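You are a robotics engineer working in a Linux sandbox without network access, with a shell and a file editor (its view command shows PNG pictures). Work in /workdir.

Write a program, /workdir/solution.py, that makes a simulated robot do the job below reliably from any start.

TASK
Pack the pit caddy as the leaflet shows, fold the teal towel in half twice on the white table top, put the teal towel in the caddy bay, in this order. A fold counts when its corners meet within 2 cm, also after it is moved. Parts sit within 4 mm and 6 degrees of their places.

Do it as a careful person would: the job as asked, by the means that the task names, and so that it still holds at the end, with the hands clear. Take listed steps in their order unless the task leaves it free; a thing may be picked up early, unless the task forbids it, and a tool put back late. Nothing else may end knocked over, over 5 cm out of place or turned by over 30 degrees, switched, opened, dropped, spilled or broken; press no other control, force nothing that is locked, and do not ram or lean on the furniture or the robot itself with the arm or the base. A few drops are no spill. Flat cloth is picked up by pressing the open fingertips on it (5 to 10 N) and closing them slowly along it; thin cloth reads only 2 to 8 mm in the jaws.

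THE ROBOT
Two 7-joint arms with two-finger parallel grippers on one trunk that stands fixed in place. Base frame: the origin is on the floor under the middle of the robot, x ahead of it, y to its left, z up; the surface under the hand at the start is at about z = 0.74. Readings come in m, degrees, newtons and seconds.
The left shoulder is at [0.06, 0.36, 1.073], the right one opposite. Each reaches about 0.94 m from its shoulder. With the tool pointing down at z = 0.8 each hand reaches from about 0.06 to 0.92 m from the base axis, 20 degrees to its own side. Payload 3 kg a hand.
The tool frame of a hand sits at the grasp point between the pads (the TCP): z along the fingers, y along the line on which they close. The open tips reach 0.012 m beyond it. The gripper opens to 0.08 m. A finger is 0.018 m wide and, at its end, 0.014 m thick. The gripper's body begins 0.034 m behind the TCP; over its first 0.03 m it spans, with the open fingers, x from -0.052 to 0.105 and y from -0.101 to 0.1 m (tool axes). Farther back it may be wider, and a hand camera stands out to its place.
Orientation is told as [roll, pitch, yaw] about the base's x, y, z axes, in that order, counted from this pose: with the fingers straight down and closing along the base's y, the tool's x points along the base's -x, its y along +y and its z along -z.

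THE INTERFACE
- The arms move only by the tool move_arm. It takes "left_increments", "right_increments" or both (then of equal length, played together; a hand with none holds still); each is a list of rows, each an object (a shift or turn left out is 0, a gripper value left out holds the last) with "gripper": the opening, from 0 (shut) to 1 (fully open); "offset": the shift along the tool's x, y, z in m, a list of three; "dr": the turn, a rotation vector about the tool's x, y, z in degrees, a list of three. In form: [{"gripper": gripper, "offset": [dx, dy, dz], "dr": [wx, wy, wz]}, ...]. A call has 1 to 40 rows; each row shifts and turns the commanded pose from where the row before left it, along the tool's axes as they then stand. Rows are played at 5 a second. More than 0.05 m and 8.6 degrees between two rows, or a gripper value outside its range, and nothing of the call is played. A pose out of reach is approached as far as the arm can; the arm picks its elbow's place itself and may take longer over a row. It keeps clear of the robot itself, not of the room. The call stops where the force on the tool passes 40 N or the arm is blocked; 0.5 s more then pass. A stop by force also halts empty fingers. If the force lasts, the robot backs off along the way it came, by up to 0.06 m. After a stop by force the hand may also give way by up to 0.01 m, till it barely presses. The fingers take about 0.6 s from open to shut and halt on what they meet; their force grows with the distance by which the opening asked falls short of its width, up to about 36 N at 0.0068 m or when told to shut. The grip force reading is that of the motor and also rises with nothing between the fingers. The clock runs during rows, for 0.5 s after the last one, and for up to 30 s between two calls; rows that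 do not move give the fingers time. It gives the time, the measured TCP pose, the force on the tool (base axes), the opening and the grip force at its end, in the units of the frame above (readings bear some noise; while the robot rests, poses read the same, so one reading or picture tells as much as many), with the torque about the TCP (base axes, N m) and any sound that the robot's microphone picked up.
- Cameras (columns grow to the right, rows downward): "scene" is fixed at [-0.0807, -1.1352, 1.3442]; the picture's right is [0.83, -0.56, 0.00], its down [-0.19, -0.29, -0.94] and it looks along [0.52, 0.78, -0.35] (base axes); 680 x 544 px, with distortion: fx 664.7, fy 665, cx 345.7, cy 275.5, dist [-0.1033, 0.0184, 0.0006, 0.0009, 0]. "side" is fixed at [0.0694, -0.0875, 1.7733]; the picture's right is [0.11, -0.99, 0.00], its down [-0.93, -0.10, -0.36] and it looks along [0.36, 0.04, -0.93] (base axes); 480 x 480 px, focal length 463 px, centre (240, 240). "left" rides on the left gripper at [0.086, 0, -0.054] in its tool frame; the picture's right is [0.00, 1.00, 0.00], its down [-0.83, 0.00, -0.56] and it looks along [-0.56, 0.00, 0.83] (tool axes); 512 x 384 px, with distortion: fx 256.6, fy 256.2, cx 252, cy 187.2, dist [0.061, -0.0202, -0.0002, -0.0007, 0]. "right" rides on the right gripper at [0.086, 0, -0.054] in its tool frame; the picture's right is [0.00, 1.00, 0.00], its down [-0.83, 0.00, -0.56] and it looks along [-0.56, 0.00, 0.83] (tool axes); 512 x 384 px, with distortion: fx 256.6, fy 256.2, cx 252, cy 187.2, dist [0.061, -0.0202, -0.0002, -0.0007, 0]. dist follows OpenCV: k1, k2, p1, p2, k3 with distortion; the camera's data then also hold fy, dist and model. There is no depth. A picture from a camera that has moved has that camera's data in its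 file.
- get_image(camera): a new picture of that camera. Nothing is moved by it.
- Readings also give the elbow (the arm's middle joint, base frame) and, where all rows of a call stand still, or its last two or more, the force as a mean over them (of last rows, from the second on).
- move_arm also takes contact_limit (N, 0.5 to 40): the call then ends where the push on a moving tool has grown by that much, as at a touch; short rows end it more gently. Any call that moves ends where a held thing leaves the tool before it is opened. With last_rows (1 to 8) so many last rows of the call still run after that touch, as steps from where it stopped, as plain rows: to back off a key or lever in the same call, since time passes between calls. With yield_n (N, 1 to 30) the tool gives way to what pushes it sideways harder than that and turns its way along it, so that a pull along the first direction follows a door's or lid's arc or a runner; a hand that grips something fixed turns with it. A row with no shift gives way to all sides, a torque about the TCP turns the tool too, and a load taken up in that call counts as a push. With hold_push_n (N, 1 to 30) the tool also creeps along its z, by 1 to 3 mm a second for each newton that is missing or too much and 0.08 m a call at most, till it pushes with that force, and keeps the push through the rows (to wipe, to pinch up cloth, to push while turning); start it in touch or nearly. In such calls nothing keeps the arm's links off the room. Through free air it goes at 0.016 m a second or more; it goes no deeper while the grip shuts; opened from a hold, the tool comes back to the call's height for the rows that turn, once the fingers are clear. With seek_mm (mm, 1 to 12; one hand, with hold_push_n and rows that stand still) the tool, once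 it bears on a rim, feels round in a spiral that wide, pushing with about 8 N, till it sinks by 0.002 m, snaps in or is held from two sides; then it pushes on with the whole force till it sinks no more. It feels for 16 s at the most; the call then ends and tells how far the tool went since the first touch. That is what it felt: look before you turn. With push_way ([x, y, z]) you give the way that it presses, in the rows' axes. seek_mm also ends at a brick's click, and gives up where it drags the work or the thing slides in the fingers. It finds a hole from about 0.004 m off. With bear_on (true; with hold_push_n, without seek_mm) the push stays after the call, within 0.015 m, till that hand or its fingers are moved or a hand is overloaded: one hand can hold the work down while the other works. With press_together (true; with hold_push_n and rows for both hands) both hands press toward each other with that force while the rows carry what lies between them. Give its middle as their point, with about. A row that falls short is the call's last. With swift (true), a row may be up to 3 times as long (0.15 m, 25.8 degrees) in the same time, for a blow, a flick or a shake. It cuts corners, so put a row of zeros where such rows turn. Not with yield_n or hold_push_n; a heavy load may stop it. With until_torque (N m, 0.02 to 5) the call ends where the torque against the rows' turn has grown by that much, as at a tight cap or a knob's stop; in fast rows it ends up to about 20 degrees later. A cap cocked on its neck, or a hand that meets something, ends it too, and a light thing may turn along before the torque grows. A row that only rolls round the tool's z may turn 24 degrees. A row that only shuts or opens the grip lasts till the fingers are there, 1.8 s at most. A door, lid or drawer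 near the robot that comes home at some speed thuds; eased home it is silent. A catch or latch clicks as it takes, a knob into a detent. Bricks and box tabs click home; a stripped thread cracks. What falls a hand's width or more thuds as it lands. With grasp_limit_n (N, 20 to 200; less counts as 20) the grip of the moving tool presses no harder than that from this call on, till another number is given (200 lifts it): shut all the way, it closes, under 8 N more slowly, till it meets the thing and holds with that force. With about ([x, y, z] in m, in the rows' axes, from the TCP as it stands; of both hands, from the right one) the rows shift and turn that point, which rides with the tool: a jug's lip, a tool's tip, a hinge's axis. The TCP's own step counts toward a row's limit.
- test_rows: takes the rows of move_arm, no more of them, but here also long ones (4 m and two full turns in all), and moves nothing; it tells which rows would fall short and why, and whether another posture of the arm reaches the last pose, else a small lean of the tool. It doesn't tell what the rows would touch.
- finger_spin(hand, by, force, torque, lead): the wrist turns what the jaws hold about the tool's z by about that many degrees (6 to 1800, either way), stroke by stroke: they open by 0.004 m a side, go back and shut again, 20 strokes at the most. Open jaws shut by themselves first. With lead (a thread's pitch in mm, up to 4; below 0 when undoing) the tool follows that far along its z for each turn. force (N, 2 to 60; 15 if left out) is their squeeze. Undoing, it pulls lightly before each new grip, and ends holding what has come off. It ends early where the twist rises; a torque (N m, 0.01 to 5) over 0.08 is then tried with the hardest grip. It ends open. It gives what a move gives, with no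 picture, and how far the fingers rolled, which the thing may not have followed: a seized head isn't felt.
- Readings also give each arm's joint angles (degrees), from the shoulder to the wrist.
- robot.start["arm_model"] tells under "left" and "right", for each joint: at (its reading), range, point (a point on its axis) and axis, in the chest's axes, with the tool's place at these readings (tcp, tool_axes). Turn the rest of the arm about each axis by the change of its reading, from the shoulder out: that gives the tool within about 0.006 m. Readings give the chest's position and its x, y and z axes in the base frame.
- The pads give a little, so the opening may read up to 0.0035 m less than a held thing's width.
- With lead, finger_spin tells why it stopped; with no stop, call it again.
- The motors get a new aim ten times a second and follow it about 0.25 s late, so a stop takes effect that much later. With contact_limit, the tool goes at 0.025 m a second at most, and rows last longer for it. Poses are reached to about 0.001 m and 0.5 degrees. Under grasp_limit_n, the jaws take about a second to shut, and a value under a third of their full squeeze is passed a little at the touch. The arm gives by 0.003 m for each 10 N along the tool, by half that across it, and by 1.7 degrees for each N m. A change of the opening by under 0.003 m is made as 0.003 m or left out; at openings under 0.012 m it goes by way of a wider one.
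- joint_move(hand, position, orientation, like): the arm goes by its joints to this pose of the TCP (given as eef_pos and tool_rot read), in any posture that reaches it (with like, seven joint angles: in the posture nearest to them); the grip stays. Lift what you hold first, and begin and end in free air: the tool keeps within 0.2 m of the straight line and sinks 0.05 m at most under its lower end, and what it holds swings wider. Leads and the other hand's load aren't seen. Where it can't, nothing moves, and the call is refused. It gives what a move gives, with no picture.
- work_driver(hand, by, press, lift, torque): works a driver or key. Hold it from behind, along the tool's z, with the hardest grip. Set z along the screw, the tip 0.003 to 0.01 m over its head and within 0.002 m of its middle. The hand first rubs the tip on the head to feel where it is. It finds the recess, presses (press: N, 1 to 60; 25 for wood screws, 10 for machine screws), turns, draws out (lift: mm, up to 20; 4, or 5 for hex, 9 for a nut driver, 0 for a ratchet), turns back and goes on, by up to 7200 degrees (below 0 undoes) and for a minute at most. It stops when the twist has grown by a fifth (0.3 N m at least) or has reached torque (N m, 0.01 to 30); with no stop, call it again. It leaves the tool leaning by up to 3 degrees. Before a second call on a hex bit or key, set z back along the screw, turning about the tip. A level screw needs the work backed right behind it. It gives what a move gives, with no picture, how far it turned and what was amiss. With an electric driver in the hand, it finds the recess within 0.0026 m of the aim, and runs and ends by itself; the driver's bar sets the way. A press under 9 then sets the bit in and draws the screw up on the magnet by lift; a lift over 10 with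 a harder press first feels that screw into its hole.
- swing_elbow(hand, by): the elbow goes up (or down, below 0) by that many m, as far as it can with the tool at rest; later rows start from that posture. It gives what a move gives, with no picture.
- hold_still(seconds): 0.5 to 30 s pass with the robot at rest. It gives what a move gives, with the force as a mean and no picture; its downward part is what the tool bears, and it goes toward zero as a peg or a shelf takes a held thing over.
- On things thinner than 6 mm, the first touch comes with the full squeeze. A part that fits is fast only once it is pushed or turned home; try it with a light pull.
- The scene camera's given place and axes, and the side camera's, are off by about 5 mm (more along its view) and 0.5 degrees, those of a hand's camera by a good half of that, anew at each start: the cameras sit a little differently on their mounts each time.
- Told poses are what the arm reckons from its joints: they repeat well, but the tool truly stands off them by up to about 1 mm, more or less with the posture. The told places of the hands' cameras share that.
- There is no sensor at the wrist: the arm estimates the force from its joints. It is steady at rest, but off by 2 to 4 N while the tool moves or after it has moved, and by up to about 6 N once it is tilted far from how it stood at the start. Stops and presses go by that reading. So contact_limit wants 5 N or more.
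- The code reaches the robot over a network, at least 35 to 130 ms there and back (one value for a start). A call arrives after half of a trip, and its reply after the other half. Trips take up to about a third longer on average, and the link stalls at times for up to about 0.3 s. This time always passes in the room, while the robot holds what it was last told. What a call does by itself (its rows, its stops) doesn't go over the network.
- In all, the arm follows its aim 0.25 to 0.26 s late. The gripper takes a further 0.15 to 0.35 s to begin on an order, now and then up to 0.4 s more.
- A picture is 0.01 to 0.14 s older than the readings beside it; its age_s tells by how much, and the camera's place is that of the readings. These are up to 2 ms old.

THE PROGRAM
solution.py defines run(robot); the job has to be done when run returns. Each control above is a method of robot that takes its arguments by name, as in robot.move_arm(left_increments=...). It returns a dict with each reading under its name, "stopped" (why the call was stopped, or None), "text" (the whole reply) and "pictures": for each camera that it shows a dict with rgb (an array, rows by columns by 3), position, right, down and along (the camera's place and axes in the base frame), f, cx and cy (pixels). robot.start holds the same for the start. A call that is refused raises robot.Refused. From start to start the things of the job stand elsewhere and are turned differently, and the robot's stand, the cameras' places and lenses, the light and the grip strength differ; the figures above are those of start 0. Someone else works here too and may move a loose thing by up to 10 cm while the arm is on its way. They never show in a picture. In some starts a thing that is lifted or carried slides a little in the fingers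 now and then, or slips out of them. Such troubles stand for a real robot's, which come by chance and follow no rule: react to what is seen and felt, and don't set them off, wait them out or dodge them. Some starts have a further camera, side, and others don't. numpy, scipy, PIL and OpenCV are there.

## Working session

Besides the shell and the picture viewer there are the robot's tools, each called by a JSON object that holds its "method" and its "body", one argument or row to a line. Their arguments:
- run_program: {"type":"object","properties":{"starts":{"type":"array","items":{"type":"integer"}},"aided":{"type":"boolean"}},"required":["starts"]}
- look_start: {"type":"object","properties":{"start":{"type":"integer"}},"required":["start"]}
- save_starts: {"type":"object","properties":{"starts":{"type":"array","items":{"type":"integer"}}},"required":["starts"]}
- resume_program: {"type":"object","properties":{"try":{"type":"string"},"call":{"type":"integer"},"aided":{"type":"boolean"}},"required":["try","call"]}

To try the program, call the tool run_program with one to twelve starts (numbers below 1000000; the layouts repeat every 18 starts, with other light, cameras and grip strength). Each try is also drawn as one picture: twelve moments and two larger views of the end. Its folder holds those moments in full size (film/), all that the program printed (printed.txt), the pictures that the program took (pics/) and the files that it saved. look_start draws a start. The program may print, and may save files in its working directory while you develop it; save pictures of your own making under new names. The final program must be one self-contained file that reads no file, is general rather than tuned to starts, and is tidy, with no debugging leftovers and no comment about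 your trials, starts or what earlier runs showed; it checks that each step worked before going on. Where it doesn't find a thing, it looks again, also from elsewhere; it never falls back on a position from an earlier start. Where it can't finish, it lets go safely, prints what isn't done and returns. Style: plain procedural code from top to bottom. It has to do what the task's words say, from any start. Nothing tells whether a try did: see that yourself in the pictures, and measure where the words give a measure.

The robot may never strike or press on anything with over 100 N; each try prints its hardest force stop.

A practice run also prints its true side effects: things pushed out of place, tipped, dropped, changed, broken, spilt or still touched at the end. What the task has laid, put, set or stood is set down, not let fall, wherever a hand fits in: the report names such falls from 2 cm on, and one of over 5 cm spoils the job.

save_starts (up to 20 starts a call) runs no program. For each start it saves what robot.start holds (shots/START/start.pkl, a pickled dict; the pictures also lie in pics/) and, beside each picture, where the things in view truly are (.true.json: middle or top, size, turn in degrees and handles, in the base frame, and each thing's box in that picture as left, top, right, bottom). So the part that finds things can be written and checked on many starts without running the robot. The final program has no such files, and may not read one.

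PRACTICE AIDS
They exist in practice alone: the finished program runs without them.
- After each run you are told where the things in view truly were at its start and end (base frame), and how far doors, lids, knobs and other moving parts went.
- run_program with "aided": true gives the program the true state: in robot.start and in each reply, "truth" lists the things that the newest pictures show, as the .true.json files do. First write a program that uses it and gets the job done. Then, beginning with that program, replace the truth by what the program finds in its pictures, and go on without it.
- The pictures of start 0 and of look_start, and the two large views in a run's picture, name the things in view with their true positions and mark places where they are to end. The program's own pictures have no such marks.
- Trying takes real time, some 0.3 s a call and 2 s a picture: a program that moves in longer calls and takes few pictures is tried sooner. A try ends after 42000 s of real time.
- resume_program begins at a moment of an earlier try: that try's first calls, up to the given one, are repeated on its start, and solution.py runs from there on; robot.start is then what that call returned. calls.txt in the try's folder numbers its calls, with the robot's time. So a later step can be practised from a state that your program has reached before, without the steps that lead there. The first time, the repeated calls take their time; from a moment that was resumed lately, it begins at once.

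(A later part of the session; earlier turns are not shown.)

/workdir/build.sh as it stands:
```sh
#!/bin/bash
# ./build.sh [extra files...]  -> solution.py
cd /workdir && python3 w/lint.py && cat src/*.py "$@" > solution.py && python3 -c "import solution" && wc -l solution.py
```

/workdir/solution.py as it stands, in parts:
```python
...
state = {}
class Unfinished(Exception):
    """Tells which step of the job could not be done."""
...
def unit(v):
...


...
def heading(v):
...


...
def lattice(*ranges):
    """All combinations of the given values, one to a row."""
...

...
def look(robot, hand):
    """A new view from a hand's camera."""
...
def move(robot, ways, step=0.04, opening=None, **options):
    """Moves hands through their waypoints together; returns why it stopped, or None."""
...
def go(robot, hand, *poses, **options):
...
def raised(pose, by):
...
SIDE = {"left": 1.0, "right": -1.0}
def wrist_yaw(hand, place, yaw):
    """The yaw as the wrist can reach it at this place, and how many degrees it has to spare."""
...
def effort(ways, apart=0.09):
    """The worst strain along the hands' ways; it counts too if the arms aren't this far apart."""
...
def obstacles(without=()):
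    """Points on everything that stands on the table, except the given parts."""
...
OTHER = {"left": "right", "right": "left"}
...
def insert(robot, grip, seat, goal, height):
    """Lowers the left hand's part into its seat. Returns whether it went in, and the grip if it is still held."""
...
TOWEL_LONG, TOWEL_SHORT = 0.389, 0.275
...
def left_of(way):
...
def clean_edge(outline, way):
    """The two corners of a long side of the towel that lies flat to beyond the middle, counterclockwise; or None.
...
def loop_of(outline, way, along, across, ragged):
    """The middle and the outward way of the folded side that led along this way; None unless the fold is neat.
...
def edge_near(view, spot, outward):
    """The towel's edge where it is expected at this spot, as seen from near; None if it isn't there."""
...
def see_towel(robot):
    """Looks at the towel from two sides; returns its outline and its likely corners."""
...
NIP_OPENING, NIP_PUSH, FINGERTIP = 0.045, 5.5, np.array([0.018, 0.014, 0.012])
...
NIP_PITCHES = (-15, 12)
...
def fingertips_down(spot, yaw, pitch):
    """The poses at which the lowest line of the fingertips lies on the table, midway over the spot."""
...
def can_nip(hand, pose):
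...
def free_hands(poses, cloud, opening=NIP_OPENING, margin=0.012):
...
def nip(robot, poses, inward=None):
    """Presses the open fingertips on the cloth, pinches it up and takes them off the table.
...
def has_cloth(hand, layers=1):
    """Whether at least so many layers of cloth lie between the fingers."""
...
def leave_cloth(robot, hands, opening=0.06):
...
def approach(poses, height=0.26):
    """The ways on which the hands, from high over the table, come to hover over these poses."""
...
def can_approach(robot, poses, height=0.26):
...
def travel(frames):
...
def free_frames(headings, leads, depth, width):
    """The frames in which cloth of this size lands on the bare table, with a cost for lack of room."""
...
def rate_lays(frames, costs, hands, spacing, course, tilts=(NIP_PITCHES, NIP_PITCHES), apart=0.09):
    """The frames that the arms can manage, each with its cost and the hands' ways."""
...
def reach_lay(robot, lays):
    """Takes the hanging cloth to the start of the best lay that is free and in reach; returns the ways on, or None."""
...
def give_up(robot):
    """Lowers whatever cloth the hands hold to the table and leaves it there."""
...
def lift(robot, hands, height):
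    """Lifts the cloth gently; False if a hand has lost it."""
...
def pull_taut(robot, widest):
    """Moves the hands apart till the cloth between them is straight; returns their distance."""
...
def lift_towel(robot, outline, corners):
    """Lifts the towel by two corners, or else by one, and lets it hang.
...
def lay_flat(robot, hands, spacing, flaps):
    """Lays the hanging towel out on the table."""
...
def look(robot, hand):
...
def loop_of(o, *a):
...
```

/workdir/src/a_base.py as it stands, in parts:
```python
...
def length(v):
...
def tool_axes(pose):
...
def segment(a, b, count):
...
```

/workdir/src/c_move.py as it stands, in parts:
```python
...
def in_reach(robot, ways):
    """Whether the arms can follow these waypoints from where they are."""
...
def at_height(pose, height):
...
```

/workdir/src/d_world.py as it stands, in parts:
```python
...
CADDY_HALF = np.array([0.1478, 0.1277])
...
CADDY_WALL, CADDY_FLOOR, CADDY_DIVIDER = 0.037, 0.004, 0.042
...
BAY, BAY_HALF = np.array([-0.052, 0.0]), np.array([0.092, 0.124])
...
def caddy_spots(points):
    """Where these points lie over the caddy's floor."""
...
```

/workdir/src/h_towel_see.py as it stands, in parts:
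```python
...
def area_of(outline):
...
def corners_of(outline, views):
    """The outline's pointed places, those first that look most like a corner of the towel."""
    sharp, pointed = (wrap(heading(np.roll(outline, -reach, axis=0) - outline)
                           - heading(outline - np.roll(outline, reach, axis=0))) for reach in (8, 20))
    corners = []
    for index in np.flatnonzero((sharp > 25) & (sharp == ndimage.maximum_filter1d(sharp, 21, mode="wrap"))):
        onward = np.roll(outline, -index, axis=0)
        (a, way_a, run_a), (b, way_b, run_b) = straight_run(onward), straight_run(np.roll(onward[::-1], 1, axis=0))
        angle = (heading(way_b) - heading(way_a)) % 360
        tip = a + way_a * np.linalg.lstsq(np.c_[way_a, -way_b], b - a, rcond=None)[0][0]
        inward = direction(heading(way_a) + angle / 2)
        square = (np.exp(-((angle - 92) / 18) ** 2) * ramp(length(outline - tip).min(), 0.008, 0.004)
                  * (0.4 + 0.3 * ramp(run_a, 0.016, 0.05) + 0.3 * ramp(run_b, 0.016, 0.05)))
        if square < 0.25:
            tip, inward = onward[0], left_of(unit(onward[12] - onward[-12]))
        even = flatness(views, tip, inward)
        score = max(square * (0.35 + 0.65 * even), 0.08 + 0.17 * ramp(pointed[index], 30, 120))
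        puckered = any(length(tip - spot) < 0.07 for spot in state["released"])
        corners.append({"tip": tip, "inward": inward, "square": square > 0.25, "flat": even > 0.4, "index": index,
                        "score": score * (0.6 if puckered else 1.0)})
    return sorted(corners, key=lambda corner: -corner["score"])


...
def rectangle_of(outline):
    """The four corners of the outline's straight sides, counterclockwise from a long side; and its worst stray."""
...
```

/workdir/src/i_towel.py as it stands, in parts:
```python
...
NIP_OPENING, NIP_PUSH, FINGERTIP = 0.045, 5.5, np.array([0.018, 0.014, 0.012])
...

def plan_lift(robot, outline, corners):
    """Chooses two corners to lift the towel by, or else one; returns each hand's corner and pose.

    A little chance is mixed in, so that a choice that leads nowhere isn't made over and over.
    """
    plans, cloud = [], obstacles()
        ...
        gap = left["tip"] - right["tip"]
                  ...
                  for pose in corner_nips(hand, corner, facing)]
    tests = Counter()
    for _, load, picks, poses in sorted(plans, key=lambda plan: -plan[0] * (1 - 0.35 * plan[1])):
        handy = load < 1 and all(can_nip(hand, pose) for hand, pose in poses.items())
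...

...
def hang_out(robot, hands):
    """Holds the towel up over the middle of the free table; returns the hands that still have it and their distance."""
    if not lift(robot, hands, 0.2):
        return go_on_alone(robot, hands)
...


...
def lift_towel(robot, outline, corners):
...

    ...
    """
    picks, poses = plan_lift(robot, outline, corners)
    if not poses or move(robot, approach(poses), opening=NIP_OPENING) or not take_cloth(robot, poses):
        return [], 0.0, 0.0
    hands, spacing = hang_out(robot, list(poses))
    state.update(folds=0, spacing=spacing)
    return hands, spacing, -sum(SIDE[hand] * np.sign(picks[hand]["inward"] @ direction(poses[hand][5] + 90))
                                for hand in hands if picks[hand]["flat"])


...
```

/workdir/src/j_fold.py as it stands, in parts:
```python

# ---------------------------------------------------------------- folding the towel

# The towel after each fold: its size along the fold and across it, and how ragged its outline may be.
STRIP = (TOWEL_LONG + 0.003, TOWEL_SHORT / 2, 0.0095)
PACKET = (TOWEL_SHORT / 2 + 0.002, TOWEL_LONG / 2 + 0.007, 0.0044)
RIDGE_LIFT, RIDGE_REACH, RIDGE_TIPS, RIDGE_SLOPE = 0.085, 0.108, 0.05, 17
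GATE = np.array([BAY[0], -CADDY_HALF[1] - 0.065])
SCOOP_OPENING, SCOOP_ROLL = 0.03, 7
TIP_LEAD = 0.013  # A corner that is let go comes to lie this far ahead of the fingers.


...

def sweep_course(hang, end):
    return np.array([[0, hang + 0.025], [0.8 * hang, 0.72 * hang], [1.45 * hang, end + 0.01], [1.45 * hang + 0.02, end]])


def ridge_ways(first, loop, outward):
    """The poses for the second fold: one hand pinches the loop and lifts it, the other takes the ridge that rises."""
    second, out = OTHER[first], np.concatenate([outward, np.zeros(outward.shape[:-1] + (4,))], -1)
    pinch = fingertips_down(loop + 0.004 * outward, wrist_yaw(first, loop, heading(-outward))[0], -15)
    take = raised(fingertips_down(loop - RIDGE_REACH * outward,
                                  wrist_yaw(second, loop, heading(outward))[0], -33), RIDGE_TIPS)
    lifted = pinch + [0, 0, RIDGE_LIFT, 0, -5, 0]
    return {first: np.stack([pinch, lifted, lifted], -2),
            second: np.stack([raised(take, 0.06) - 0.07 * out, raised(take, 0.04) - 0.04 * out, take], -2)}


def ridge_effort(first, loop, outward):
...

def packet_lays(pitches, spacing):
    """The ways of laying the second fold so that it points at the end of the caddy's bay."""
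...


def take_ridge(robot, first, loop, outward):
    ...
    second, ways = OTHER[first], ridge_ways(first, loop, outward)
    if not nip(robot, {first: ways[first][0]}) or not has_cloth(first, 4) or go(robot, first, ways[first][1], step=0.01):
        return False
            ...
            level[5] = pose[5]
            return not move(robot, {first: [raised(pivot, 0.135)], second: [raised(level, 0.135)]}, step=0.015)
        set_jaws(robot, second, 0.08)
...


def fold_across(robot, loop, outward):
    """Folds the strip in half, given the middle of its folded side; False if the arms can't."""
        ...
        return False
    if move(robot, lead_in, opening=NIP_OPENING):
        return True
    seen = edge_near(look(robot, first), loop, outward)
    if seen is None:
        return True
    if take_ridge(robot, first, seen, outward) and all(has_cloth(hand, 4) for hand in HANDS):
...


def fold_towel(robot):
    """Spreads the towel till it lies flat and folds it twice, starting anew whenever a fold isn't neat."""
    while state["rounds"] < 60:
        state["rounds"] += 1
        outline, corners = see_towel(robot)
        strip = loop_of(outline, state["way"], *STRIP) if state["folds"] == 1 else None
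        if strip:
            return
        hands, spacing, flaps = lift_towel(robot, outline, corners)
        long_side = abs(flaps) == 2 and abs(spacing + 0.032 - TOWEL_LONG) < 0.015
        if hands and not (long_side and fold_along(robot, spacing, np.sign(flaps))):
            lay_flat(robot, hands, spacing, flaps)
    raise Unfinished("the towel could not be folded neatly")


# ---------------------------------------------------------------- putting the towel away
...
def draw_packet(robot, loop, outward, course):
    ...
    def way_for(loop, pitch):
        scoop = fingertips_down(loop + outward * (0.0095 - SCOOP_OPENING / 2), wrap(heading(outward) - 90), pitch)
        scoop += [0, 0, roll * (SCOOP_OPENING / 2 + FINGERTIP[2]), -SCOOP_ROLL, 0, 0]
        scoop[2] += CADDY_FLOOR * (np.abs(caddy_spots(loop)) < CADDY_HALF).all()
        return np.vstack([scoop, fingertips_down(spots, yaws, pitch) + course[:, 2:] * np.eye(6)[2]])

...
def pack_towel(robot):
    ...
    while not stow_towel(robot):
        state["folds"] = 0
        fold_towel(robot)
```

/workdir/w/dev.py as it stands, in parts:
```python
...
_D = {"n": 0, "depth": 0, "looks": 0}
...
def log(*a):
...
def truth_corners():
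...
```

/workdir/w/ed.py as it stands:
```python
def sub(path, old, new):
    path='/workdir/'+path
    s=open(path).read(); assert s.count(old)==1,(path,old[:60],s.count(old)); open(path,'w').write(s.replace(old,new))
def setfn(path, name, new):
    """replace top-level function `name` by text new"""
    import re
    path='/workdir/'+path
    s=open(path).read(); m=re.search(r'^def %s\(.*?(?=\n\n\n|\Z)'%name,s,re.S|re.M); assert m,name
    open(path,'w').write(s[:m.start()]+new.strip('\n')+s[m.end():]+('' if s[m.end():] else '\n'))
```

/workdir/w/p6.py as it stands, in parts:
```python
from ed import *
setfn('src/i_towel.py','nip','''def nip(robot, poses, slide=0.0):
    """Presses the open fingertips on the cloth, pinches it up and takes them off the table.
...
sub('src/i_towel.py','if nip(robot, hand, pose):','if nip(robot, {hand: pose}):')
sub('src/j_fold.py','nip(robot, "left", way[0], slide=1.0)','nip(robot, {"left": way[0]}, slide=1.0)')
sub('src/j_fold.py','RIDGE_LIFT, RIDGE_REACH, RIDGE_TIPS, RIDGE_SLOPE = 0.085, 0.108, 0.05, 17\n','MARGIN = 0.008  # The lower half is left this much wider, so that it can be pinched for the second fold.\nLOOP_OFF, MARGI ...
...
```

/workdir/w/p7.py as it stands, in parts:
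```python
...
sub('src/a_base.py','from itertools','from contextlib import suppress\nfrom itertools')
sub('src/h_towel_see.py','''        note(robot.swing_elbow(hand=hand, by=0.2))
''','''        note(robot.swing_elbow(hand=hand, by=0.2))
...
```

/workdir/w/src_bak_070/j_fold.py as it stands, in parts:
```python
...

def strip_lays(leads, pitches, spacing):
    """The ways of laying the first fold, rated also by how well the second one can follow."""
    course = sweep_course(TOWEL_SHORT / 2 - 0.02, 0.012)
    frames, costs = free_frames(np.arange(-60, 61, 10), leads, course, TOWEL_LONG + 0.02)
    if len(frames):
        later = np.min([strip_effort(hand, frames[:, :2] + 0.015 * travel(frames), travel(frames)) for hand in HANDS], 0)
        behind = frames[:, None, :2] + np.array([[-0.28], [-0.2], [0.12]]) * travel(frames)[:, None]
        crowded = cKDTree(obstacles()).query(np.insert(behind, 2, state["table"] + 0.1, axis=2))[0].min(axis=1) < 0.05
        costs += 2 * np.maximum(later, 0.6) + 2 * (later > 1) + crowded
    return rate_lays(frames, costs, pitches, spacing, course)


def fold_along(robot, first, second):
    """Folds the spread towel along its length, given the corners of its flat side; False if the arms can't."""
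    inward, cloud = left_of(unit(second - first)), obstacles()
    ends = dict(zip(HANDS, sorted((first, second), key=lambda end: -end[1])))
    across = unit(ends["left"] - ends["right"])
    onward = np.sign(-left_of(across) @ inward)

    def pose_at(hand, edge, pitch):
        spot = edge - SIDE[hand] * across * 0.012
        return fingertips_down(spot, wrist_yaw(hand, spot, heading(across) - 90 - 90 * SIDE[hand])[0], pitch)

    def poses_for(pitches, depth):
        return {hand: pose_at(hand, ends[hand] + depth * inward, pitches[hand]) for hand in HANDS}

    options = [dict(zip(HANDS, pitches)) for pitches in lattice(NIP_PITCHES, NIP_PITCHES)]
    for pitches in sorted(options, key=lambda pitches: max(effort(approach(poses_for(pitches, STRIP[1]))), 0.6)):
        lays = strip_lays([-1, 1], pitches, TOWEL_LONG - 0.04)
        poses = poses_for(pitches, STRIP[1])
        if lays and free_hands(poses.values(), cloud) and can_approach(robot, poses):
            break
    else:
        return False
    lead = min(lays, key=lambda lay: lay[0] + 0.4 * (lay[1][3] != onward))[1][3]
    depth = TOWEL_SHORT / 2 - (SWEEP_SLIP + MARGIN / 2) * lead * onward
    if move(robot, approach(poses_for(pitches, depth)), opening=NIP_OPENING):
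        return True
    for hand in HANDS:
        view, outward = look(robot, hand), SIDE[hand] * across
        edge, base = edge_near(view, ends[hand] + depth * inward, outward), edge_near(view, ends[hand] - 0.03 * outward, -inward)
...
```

View /workdir/w/a.png

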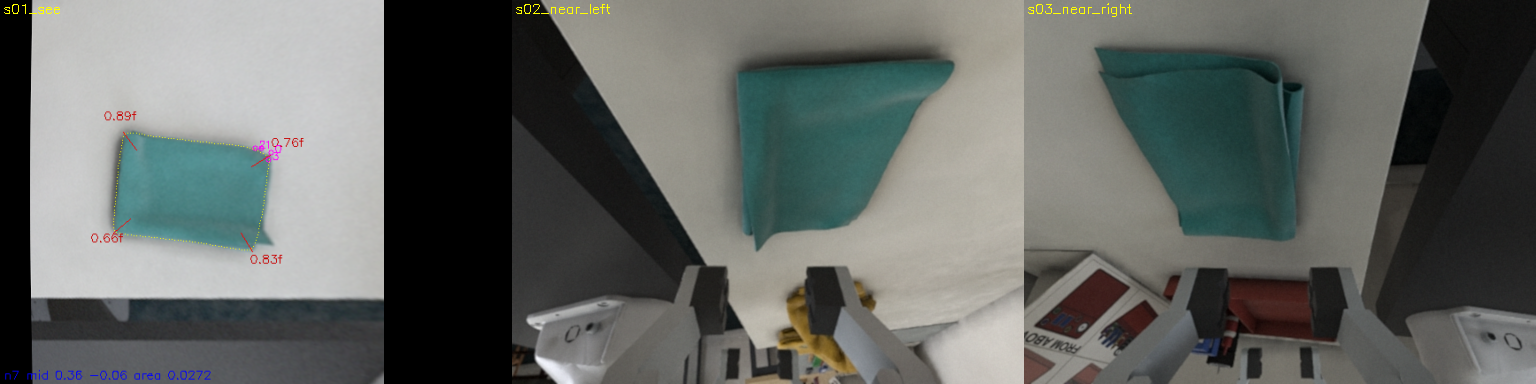

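```bash
cd /workdir; cp -r src w/src_bak_095; cd w; cat > p1.py <<'EOF'
from ed import *
import re
p='/workdir/src/j_fold.py'; s=open(p).read()
a=s.index('TIP_LEAD ='); b=s.index('def sweep_course')
s=s[:a]+'\n\n'+s[b:]
s=s.replace('''folding the towel

# The towel after''','''folding the towel
# Each fold is made by lifting the towel along its fold line, so that the halves hang side by side,
# and sweeping it down on the table with the fold leading.

# The towel after''')
s=s.replace('''RIDGE_LIFT, RIDGE_REACH, RIDGE_TIPS, RIDGE_SLOPE = 0.085, 0.108, 0.05, 17
''','''LOOP_OPENING, LOOP_OUT, LOOP_PITCH, LOOP_TURN, LOOP_LIFT = 0.045, 0.004, -15, 5, 0.085
RIDGE_REACH, RIDGE_TIPS, RIDGE_PITCH, RIDGE_SLOPE = 0.108, 0.05, -33, 17
''')
open(p,'w').write(s)
setfn('src/j_fold.py','ridge_ways','''
def ridge_ways(first, loop, outward):
    """The poses for the second fold: one hand pinches the loop and lifts it, the other takes the ridge that rises."""
    second, out = OTHER[first], np.concatenate([outward, np.zeros(outward.shape[:-1] + (4,))], -1)
    pinch = fingertips_down(loop + LOOP_OUT * outward, wrist_yaw(first, loop, heading(-outward))[0], LOOP_PITCH)
    take = raised(fingertips_down(loop - RIDGE_REACH * outward,
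                                  wrist_yaw(second, loop, heading(outward))[0], RIDGE_PITCH), RIDGE_TIPS)
    lifted = pinch + [0, 0, LOOP_LIFT, 0, LOOP_TURN, 0]
    return {first: np.stack([pinch, lifted, lifted], -2),
            second: np.stack([raised(take, 0.06) - 0.07 * out, raised(take, 0.04) - 0.04 * out, take], -2)}
''')
sub('src/j_fold.py','def packet_lays(','''def strip_lays(leads, pitches, spacing):
    """The ways of laying the first fold, rated also by how well the second one can follow."""
    course = sweep_course(TOWEL_SHORT / 2 - 0.02, 0.012)
    frames, costs = free_frames(np.arange(-60, 61, 10), leads, course[-1, 0], TOWEL_LONG + 0.02)
    if len(frames):
        loops = frames[:, :2] + 0.015 * travel(frames)
        later = np.min([ridge_effort(hand, loops, travel(frames)) for hand in HANDS], axis=0)
        around = frames[:, None, :2] + np.array([[-0.28], [-0.2], [0.12]]) * travel(frames)[:, None]
        crowded = cKDTree(obstacles()).query(np.insert(around, 2, state["table"] + 0.1, axis=2))[0].min(axis=1) < 0.05
        costs += 2 * np.maximum(later, 0.6) + 2 * (later > 1) + crowded
    return rate_lays(frames, costs, HANDS, spacing, course, [[pitches[hand]] for hand in HANDS])


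def fold_along(robot, first, second):
    """Folds the spread towel along its length, given the corners of a long side; False if the arms can't."""
    inward, cloud = left_of(unit(second - first)), obstacles()
    ends = dict(zip(HANDS, sorted((first, second), key=lambda end: -end[1])))
    middles = {hand: ends[hand] + (TOWEL_SHORT / 2 - 0.002) * inward for hand in HANDS}
    across = unit(ends["left"] - ends["right"])
    onward = np.sign(-left_of(across) @ inward)

    def pose_at(hand, edge):
        spot = edge - SIDE[hand] * across * 0.012
        return fingertips_down(spot, wrist_yaw(hand, spot, heading(across) - 90 - 90 * SIDE[hand])[0], pitches[hand])

    options = []
    for pitches in (dict(zip(HANDS, pair)) for pair in lattice(NIP_PITCHES, NIP_PITCHES)):
        options.append((pitches, {hand: pose_at(hand, middles[hand]) for hand in HANDS}))
    for pitches, poses in sorted(options, key=lambda option: max(effort(approach(option[1])), 0.75)):
        lays = strip_lays([-1, 1], pitches, TOWEL_LONG - 0.04)
        if (lays and all(can_nip(*item) for item in poses.items())
                and free_hands(poses.values(), cloud) and can_approach(robot, poses)):
            break
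    else:
        return False
    lead = min(lays, key=lambda lay: lay[0] + 0.4 * (lay[1][3] != onward))[1][3]
    if move(robot, approach(poses), opening=NIP_OPENING):
        return True
    for hand in HANDS:
        view, outward = look(robot, hand), SIDE[hand] * across
        edge, base = edge_near(view, middles[hand], outward), edge_near(view, ends[hand] - 0.03 * outward, -inward)
        if edge is None or base is None:
            return True
        poses[hand] = pose_at(hand, edge + 0.7 * inward * ((base - ends[hand]) @ inward))
    if nip(robot, poses) and lift(robot, HANDS, 0.185):
        spacing = pull_taut(robot, TOWEL_LONG)
        ways = all(map(has_cloth, HANDS)) and reach_lay(robot, strip_lays([lead], pitches, spacing))
        if ways and not move(robot, ways, step=0.014):
            leave_cloth(robot, HANDS)
            state.update(folds=1, towel=state["towel"] - 0.05 * state["way"])
            return True
    give_up(robot)
    return True


def packet_lays(''')
sub('src/j_fold.py','''    if not nip(robot, {first: ways[first][0]}) or not has_cloth(first, 4) or go(robot, first, ways[first][1], step=0.01):''','''    if not nip(robot, {first: ways[first][0]}) or go(robot, first, ways[first][1], step=0.01):''')
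sub('src/j_fold.py','''            return not move(robot, {first: [raised(pivot, 0.135)], second: [raised(level, 0.135)]}, step=0.015)''','''            upright = np.r_[pivot[:4], min(pivot[4], -10), pivot[5]]
            return not move(robot, {first: [raised(upright, 0.135)], second: [raised(level, 0.135)]}, step=0.015)''')
sub('src/j_fold.py','''    if move(robot, lead_in, opening=NIP_OPENING):''','''    if move(robot, lead_in, opening=LOOP_OPENING):''')
setfn('src/j_fold.py','fold_towel','''
def fold_towel(robot):
    """Spreads the towel till it lies flat and folds it twice, starting anew whenever a fold isn't neat."""
    while state["folds"] < 2:
        if state["rounds"] >= MOST_ROUNDS:
            raise Unfinished("the towel could not be folded neatly")
        state["rounds"] += 1
        outline, corners = see_towel(robot)
        strip = loop_of(outline, state["way"], *STRIP) if state["folds"] == 1 else None
        edge = clean_edge(outline, state["way"])
        if not (strip and fold_across(robot, *strip) or edge and fold_along(robot, *edge)):
            hands, spacing, flaps = lift_towel(robot, outline, corners)
            if hands:
                lay_flat(robot, hands, spacing, flaps)
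''')
sub('src/j_fold.py','SCOOP_OPENING, SCOOP_ROLL = 0.03, 7\n','SCOOP_OPENING, SCOOP_ROLL = 0.03, 7\nMOST_ROUNDS = 60\n')
EOF
python3 p1.py; cd ..; sed -n 1,22p src/j_fold.py; tail -25 runs/090_start27/solution.py | cut -c1-260; grep -n "def obstacles" -A22 src/*.py; grep -n "def follow_caddy" -A16 src/*.py; grep -n "def hop" -A40 src/*.py | cut -d- -f3- | cut -c1-140
```

```text
# ---------------------------------------------------------------- folding the towel
# Each fold is made by lifting the towel along its fold line, so that the halves hang side by side,
# and sweeping it down on the table with the fold leading.

# The towel after each fold: its size along the fold and across it, and how ragged its outline may be.
STRIP = (TOWEL_LONG + 0.003, TOWEL_SHORT / 2, 0.0095)
PACKET = (TOWEL_SHORT / 2 + 0.002, TOWEL_LONG / 2 + 0.007, 0.0044)
LOOP_OPENING, LOOP_OUT, LOOP_PITCH, LOOP_TURN, LOOP_LIFT = 0.045, 0.004, -15, 5, 0.085
RIDGE_REACH, RIDGE_TIPS, RIDGE_PITCH, RIDGE_SLOPE = 0.108, 0.05, -33, 17
GATE = np.array([BAY[0], -CADDY_HALF[1] - 0.065])
SCOOP_OPENING, SCOOP_ROLL = 0.03, 7
MOST_ROUNDS = 60


def sweep_course(hang, end):
    return np.array([[0, hang + 0.025], [0.8 * hang, 0.72 * hang], [1.45 * hang, end + 0.01], [1.45 * hang + 0.02, end]])


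def ridge_ways(first, loop, outward):
    """The poses for the second fold: one hand pinches the loop and lifts it, the other takes the ridge that rises."""
    loop, outward, first = np.array([0.3575, -0.086]), np.array([-0.9767, -0.2148]), "left"; second = OTHER[first]; _D["frame"] = loop, outward
    out = np.r_[outward, 0, 0, 0, 0]
    stand_back(robot); ways = ridge_ways(first, loop, outward)
    move(robot, approach({h: raised(w[0], 0 if h == first else -.1) for h, w in ways.items()}, .17), opening=W)
    loop = edge_near(look(robot, first), loop, outward); _D["frame"] = loop, outward; tab(robot, "strip")
    pinch = fingertips_down(loop + OUT * outward, wrist_yaw(first, loop, heading(-outward))[0], P0)
    take = raised(fingertips_down(loop - .108 * outward, wrist_yaw(second, loop, heading(outward))[0], -42), TIPS)
    go(robot, second, raised(take, .01) - .06 * out, opening=.08)
    if k == 1:
        sc = scoop_at(first, loop, -outward, heading(-outward) - 90, .03, .0095, 4); go(robot, first, raised(sc, .06), opening=.03)
        nip(robot, {first: sc}, -outward); up(robot, .04, [first], step=.01); up(robot, -.02, [first], step=.01); leave_cloth(robot, [first], .03); tab(robot, "scooped"); go(robot, first, raised(pinch, .05), opening=W); pics(robot, "scooped")
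    nip(robot, {first: pinch}); tab(robot, "pinch"); pics(robot, "pinch", [second])
    for h in (.03, H):
        r = go(robot, first, pinch + [0, 0, h, 0, P1 - P0, 0], step=.01); tab(robot, "h%.0f %s" % (h * 1000, r or ""))
    pics(robot, "ridge", [second])
    print(go(robot, second, take, step=.02)); pics(robot, "at", [second])
    note(robot.move_arm(**{second + "_increments": [{"gripper": p} for p in (.7, .45, .2, 0)]})); tab(robot, "grip"); pics(robot, "grip", [second])
    pivot, pose = state["aim"][first], state["aim"][second]
    tilt = Rotation.from_rotvec(np.r_[left_of(outward), 0] * 24, degrees=True).as_matrix()
    level = pose_from(pivot[:3] + tilt @ (pose[:3] - pivot[:3]), tilt @ tool_axes(pose)); level[5] = pose[5]
    print(move(robot, {first: [pivot + [0, 0, .13, 0, -24, 0]], second: [raised(level, 0.13)]}, step=0.015), pivot.round(3), level.round(3))
    aims = state["aim"]; rel(robot, "hang", first); pics(robot, "hang", [second])
    w = reach_lay(robot, packet_lays([[aims[hand][4]] for hand in HANDS], length((aims["left"] - aims["right"])[:2]))); rel(robot, "start", first)
    move(robot, w, step=.014); crop(robot, "sweep", state["aim"][first][:3] - [0, .06, .04])
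    leave_cloth(robot, HANDS); rel(robot, "left", first); pics(robot, "left", [second])
src/d_world.py:97:def obstacles(without=()):
src/d_world.py-98-    """Points on everything that stands on the table, except the given parts."""
src/d_world.py-99-    loose = [part_cloud(part) for part in state["parts"] if not any(part is other for other in without)]
src/d_world.py-100-    return np.vstack([caddy_cloud(), leaflet_cloud(), *state["heaps"].values(), *packed_clouds(), *loose])
src/f_survey.py:73:def follow_caddy(view, search=True):
src/f_survey.py-74-    """Measures the caddy anew in this view; False if it can't be made out."""
src/f_survey.py-75-    frame, share = refit_caddy([view], state["caddy"])
src/f_survey.py-76-    if share < 0.55:
src/f_survey.py-77-        frame = find_caddy([view]) if search else None
src/f_survey.py-78-    if frame is not None:
src/f_survey.py-79-        state["caddy"] = frame
src/f_survey.py-80-    return frame is not None
src/f_survey.py-81-
src/f_survey.py-82-
src/f_survey.py-83-def viewpoints():
src/f_survey.py-84-    """Hands and poses from which to look over the table, the most telling first."""
src/f_survey.py-85-    x, y = state["caddy"][:2]
src/f_survey.py-86-    spots = [("left", 0.04, -0.22, 0, 30, 0), ("right", 0.06, -0.56, 15, 20, 0), ("left", 0.19, -0.12, 0, 22, 0),
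src/f_survey.py-87-             ("left", 0.10, -0.34, 0, 22, -25), ("left", 0.10, 0.08, 0, 25, 0), ("right", 0.16, -0.42, 0, 20, 25)]
src/f_survey.py-88-    return [(hand, np.array([x + ahead, y + aside, state["table"] + 0.33, *angles]))
src/f_survey.py-89-            for hand, ahead, aside, *angles in spots]
src/f_survey.py:16:def hop(robot, goals, **options):
    """Moves hands to their poses, straight up first where they are low."""
    ways = {}
    for hand, goal in goals.items():
        here = state["aim"][hand]
        ways[hand] = [np.r_[here[:2], max(here[2], min(goal[2], state["table"] + SAFE_HEIGHT)), here[3:]], goal]
    return move(robot, ways, **options)


def park(robot):
    """Takes both hands to where they wait, one at a time if the arms are in each other's way."""
    if hop(robot, {hand: rest_pose(hand) for hand in HANDS}, opening=0.08):
        for hand in HANDS * 2:
            go(robot, hand, state["aim"][hand] + [0, 0.08 * SIDE[hand], 0, 0, 0, 0], rest_pose(hand), step=0.02)


def unwind(robot):
    """Turns back a shoulder or a wrist that has wound itself up toward its stop."""
    for hand in HANDS:
        joints, pose = state["reply"][hand + "_joint angles"], rest_pose(hand).tolist()
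        if abs(joints[2]) > 90 or abs(joints[4]) > 110:
            park(robot)
            with suppress(robot.Refused):
                note(robot.joint_move(hand=hand, position=pose[:3], orientation=pose[3:], like=[0, 0, 0, 130, 0, 80, 0]),
                     exact=[hand])


def first_looks(robot):
    """Calibrates the hands' cameras and finds the caddy and the leaflet."""
    views = []
    for left_y, right_y in ((0.33, -0.20), (0.55, -0.05), (0.10, -0.45)):
        hop(robot, {hand: [0.52, y, state["table"] + 0.38, 0, 25, 0] for hand, y in zip(HANDS, (left_y, right_y))},
            opening=0.08)
        for hand in HANDS:
            if hand not in state["mount"]:
                view = make_view(robot.get_image(camera=hand)["pictures"][hand])
                mount, share = find_mount(view, state["pose"][hand])
                if share > 0.6:
                    state["mount"][hand] = mount
            views.append(look(robot, hand))
        state["caddy"] = find_caddy(views[-2:])
```

```bash
cd /workdir; grep -n -E "^(BAY|CADDY_|SAFE|ROOM)" src/*.py | cut -c1-200; grep -n "def caddy_cloud" -A16 src/d_world.py | cut -d- -f2- | cut -c1-150; grep -n "def look_from" -A12 src/*.py | cut -d- -f3- | cut -c1-150; grep -n "def rest_pose" -A5 src/*.py | cut -d- -f3-; grep -n "def caddy_spots" -A4 src/*.py | cut -d- -f3-; grep -n "def in_caddy" -A4 src/*.py | cut -d- -f3-
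```

```text
src/d_world.py:6:CADDY_HALF = np.array([0.1478, 0.1277])
src/d_world.py:7:CADDY_CORNER, RIM_HEIGHT, FOOT_HEIGHT, FOOT_INSET = 0.012, 0.0355, 0.0015, 0.002
src/d_world.py:8:CADDY_WALL, CADDY_FLOOR, CADDY_DIVIDER = 0.037, 0.004, 0.042
src/d_world.py:14:BAY, BAY_HALF = np.array([-0.052, 0.0]), np.array([0.092, 0.124])
src/f_survey.py:6:SAFE_HEIGHT = 0.30
src/f_survey.py:7:ROOM = np.array([0.46, 0.30])  # The hands stay this near to the caddy ahead and to the left, where walls stand.
60:def caddy_cloud():
    u, v = CADDY_HALF
    pieces = [block([x - 0.002, -v, 0.016], [x + 0.002, v, CADDY_WALL]) for x in (0.002 - u, CADDY_DIVIDER, u - 0.002)]
    pieces += [block([-u, y - 0.002, 0.016], [u, y + 0.002, CADDY_WALL]) for y in (0.002 - v, v - 0.002)]
    pieces += [drum(0.018, 0.02, RING_TOP) + np.r_[spot, 0] for spot in RINGS.values()]
    pieces += [block([-0.027, -0.016, SOCKET_TOP], [0.027, 0.016, SOCKET_TOP]) + np.r_[spot, 0] for spot in SOCKETS]
    pieces.append(drum(0.002, 0.01, POST_TOP) + np.r_[POST, 0])
    return placed(state["caddy"], np.vstack(pieces))


def leaflet_cloud():
    sheet = lattice(span(0, 1, 0.03), span(-LEAFLET_HALF, LEAFLET_HALF, 0.012))
    face = np.c_[sheet[:, 0] * LEAFLET_SLOPE[0], sheet[:, 1], sheet[:, 0] * LEAFLET_SLOPE[1]]
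    stand = block([0.02, -LEAFLET_HALF, 0], [0.19, LEAFLET_HALF, 0.26], 0.02)
    stand = stand[stand[:, 2] * LEAFLET_SLOPE[0] < stand[:, 0] * LEAFLET_SLOPE[1]]
    return placed(state["leaflet"], np.vstack([face, stand]))

src/f_survey.py:92:def look_from(robot, hand, pose):
    hop(robot, {hand: pose, OTHER[hand]: rest_pose(OTHER[hand])}, opening=0.08)
    return look(robot, hand)


def table_cells(gap):
    """Points on the table round the caddy and on the floor of its bay."""
    x, y = state["caddy"][:2]
    cells = block([x - 0.24, y - 0.64, state["table"]], [x + 0.48, y + 0.34, state["table"]], gap)
    spots = caddy_spots(cells)
    in_bay = (np.abs(spots - BAY) < BAY_HALF - 0.01).all(axis=1)
    cells[in_bay, 2] += CADDY_FLOOR
    ahead, aside = ((cells[:, :2] - state["leaflet"][:2]) @ turn(state["leaflet"][2])[:2, :2]).T
src/f_survey.py:10:def rest_pose(hand):
    """Where a hand waits, out of the other one's way."""
    y = max(0.42, state["caddy"][1] + 0.05) if hand == "left" else -0.52
    return np.array([0.44, y, state["table"] + 0.34, 0, 20, 0])


src/d_world.py:33:def caddy_spots(points):
    """Where these points lie over the caddy's floor."""
    return (np.asarray(points)[..., :2] - state["caddy"][:2]) @ turn(state["caddy"][2])[:2, :2]


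src/d_world.py:29:def in_caddy(spot, height=0.0):
    return placed(state["caddy"], [spot[0], spot[1], height])


def caddy_spots(points):
```

```bash
cd /workdir/w; cat > p2.py <<'EOF'
from ed import *
J,I,H='src/j_fold.py','src/i_towel.py','src/h_towel_see.py'
sub(J,'''        if edge is None or base is None:
            return True''','''        if edge is None or base is None:
            return False''')
sub(J,'''    if seen is None:
        return True''','''    if seen is None:
        return False''')
sub(I,'''    tests = Counter()
''','''    for hand, spot, yaw in product(HANDS, inner_spots(outline, corners[0][0]), range(-90, 91, 45)):
        pose = raised(fingertips_down(spot, state["caddy"][2] + yaw, NIP_PITCHES[1]), ground_at(spot))
        plans.append((0.001 - 0.003 * length(spot - corners[0][0]["tip"]), effort({hand: pose[None]}), {}, {hand: pose}))
    tests = Counter()
''')
sub(I,'''def plan_lift(robot, outline, corners):
    """Chooses two corners to lift the towel by, or else one; returns each hand's corner and pose.
''','''def inner_spots(outline, corner):
    """Spots on the towel, from near this corner to its middle."""
    spots = segment(corner["tip"], outline.mean(axis=0), 6)[1:]
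    return [spot for spot in spots if cv2.pointPolygonTest(np.float32(outline), spot.tolist(), False) > 0]


def ground_at(spot):
    """How far over the table cloth lies here."""
    return CADDY_FLOOR * (np.abs(caddy_spots(spot)) < CADDY_HALF).all()


def plan_lift(robot, outline, corners):
    """Chooses two corners to lift the towel by, or else one, or else any spot; returns each hand's corner and pose.
''')
sub(I,'''for hand in hands if picks[hand]["flat"])''','''for hand in hands if picks and picks[hand]["flat"])''')
sub(I,'''    if not lift(robot, hands, 0.2):''','''    if not lift(robot, hands, 0.2 if len(hands) == 2 else 0.36):''')
sub(J,'''        scoop += [0, 0, roll * (SCOOP_OPENING / 2 + FINGERTIP[2]), -SCOOP_ROLL, 0, 0]
        scoop[2] += CADDY_FLOOR * (np.abs(caddy_spots(loop)) < CADDY_HALF).all()
''','''        scoop += [0, 0, ground_at(loop) + roll * (SCOOP_OPENING / 2 + FINGERTIP[2]), -SCOOP_ROLL, 0, 0]
''')
sub(H,'''        corners.append({"tip": tip, "inward": inward, "square": square > 0.25, "flat": even > 0.4, "index": index,
                        "score": score * (0.6 if puckered else 1.0)})''','''        on_fold = state["folds"] and (tip - outline.mean(axis=0)) @ state["way"] > 0.02
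        corners.append({"tip": tip, "inward": inward, "square": square > 0.25, "flat": even > 0.4 and state["folds"] < 2,
                        "index": index, "score": score * (0.1 if on_fold else 0.6 if puckered else 1.0)})''')
setfn(J,'fold_towel','''
def fold_towel(robot):
    """Spreads the towel till it lies flat and folds it twice, starting anew whenever a fold isn't neat."""
    while state["rounds"] < MOST_ROUNDS:
        state["rounds"] += 1
        outline, corners = see_towel(robot)
        strip = loop_of(outline, state["way"], *STRIP) if state["folds"] == 1 else None
        edge = clean_edge(outline, state["way"])
        if not (strip and fold_across(robot, *strip) or edge and fold_along(robot, *edge)):
            hands, spacing, flaps = lift_towel(robot, outline, corners)
            if hands:
                lay_flat(robot, hands, spacing, flaps)
        if state["folds"] == 2:
            return
    raise Unfinished("the towel could not be folded neatly")
''')
sub(I,'''    picks, poses = plan_lift(robot, outline, corners)
''','''    picks, poses = plan_lift(robot, outline, corners)
    state["folds"] = 0
''')
sub(I,'''    state.update(folds=0, spacing=spacing)''','''    state["spacing"] = spacing''')
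sub(J,'''        state["folds"] = 0
        fold_towel(robot)''','''        fold_towel(robot)''')
EOF
python3 p2.py; cat > e3.py <<'EOF'

# ---- batch: randomised variants, never accept, near pictures
ROUNDS = 24
VARIANTS = [dict(LOOP_OPENING=.045, LOOP_OUT=.004, LOOP_PITCH=-15, LOOP_TURN=5, LOOP_LIFT=.085, RIDGE_TIPS=.05, RIDGE_PITCH=-33, RIDGE_SLOPE=17),
            dict(LOOP_OPENING=.07, LOOP_OUT=.003, LOOP_PITCH=-15, LOOP_TURN=10, LOOP_LIFT=.085, RIDGE_TIPS=.047, RIDGE_PITCH=-35, RIDGE_SLOPE=17),
            dict(LOOP_OPENING=.045, LOOP_OUT=.004, LOOP_PITCH=-15, LOOP_TURN=18, LOOP_LIFT=.095, RIDGE_TIPS=.042, RIDGE_PITCH=-40, RIDGE_SLOPE=22)]
def tgap(robot, tag):
    c = truth_corners(); w = state["way"]
    if c is None or w is None: log("GAP", tag, "none"); return 1.0
    d = c - c.mean(0); g = length(c[:, None] - c).max()
    log("GAP", tag, round(g * 1000), np.round(np.c_[d[:, :2] @ w, d[:, :2] @ left_of(w), c[:, 2] - .74] * 1000).ravel()); return g
_fa = fold_across
def fold_across(robot, *a):
    k = int(_D["rng"].integers(len(VARIANTS))); globals().update(VARIANTS[k]); log("VARIANT", k)
    r = _fa(robot, *a); globals().update(VARIANTS[0]); return r
_tr = take_ridge
def take_ridge(robot, first, *a):
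    r = _tr(robot, first, *a); look(robot, OTHER[first]); c = truth_corners()
    log("RIDGE", first, r, state["width"], None if c is None else c.ravel(), state["pose"]); return r
def near_pics(robot, c):
    mid = state["towel"]; corner = c[:, :2].mean(0); inward = unit(mid - corner); cloud = obstacles()
    for at in (corner + .02 * inward, corner - .05 * state["way"]):
        for h in (.06, .085, .11, .14, .18):
            pose = np.r_[at, state["table"] + h, 0, 25, 0]; pose[:2] -= (tool_axes(pose) @ [.086, 0, -.054])[:2]
            if free_hands([pose, raised(pose, .04)], cloud, .08, .02): break
        if effort({"left": pose[None]}) < 1.1 and in_reach(robot, {"left": [pose]}):
            go(robot, "left", at_height(state["aim"]["left"], .2), at_height(pose, .2), pose); look(robot, "left")
    go(robot, "left", at_height(state["aim"]["left"], .2))
_sp = see_packet
def see_packet(robot):
    o = _sp(robot); _D["g"] = tgap(robot, "bay" if o is not None and (np.abs(caddy_spots(o) - BAY) < BAY_HALF + 0.002).all() else "table")
    if _D["g"] < .06: near_pics(robot, truth_corners())
    return o
_lo2 = loop_of
def loop_of(o, way, along, across, ragged):
    r = _lo2(o, way, along, across, ragged)
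    if along > .3: return r
    if _D["g"] > .04: return None
    corners, stray = rectangle_of(o); sides = np.roll(corners, -1, axis=0) - corners
    if stray > .02 or abs(area_of(o) - .028) > .005: return None
    lead = (-left_of(unit(sides)) @ way).argmax(); outward = unit(-left_of(sides[lead] - sides[lead - 2]))
    return corners.mean(axis=0) + outward * ((corners[lead] + sides[lead] / 2 - corners.mean(axis=0)) @ outward), outward
_st = stow_towel
def stow_towel(robot):
    try: r = _st(robot)
    except Unfinished: r = None
    log("STOWED", r, _D["g"]); return bool(r) and state["rounds"] > MOST_ROUNDS - 5
_ft = pack_towel
def pack_towel(robot):
    state["rounds"] = MOST_ROUNDS - ROUNDS; log("PACKED"); _D["rng"] = np.random.default_rng(_D["n"] + int(state["reply"]["t"] * 10))
    _ft(robot); log("DONE")
EOF
cd ..; ./build.sh w/dev.py w/e3.py 2>&1 | tail -3
```

```text
undefined set() shadow {('add', 'shift'), ('fill_seat', 'lift'), ('likeness', 'product'), ('project', 'flat'), ('seat_goal', 'lift'), ('sight_lines', 'flat'), ('straight_run', 'run'), ('finger_mask', 'block')}
unused ['on_level'] long lines 12
2346 solution.py
```

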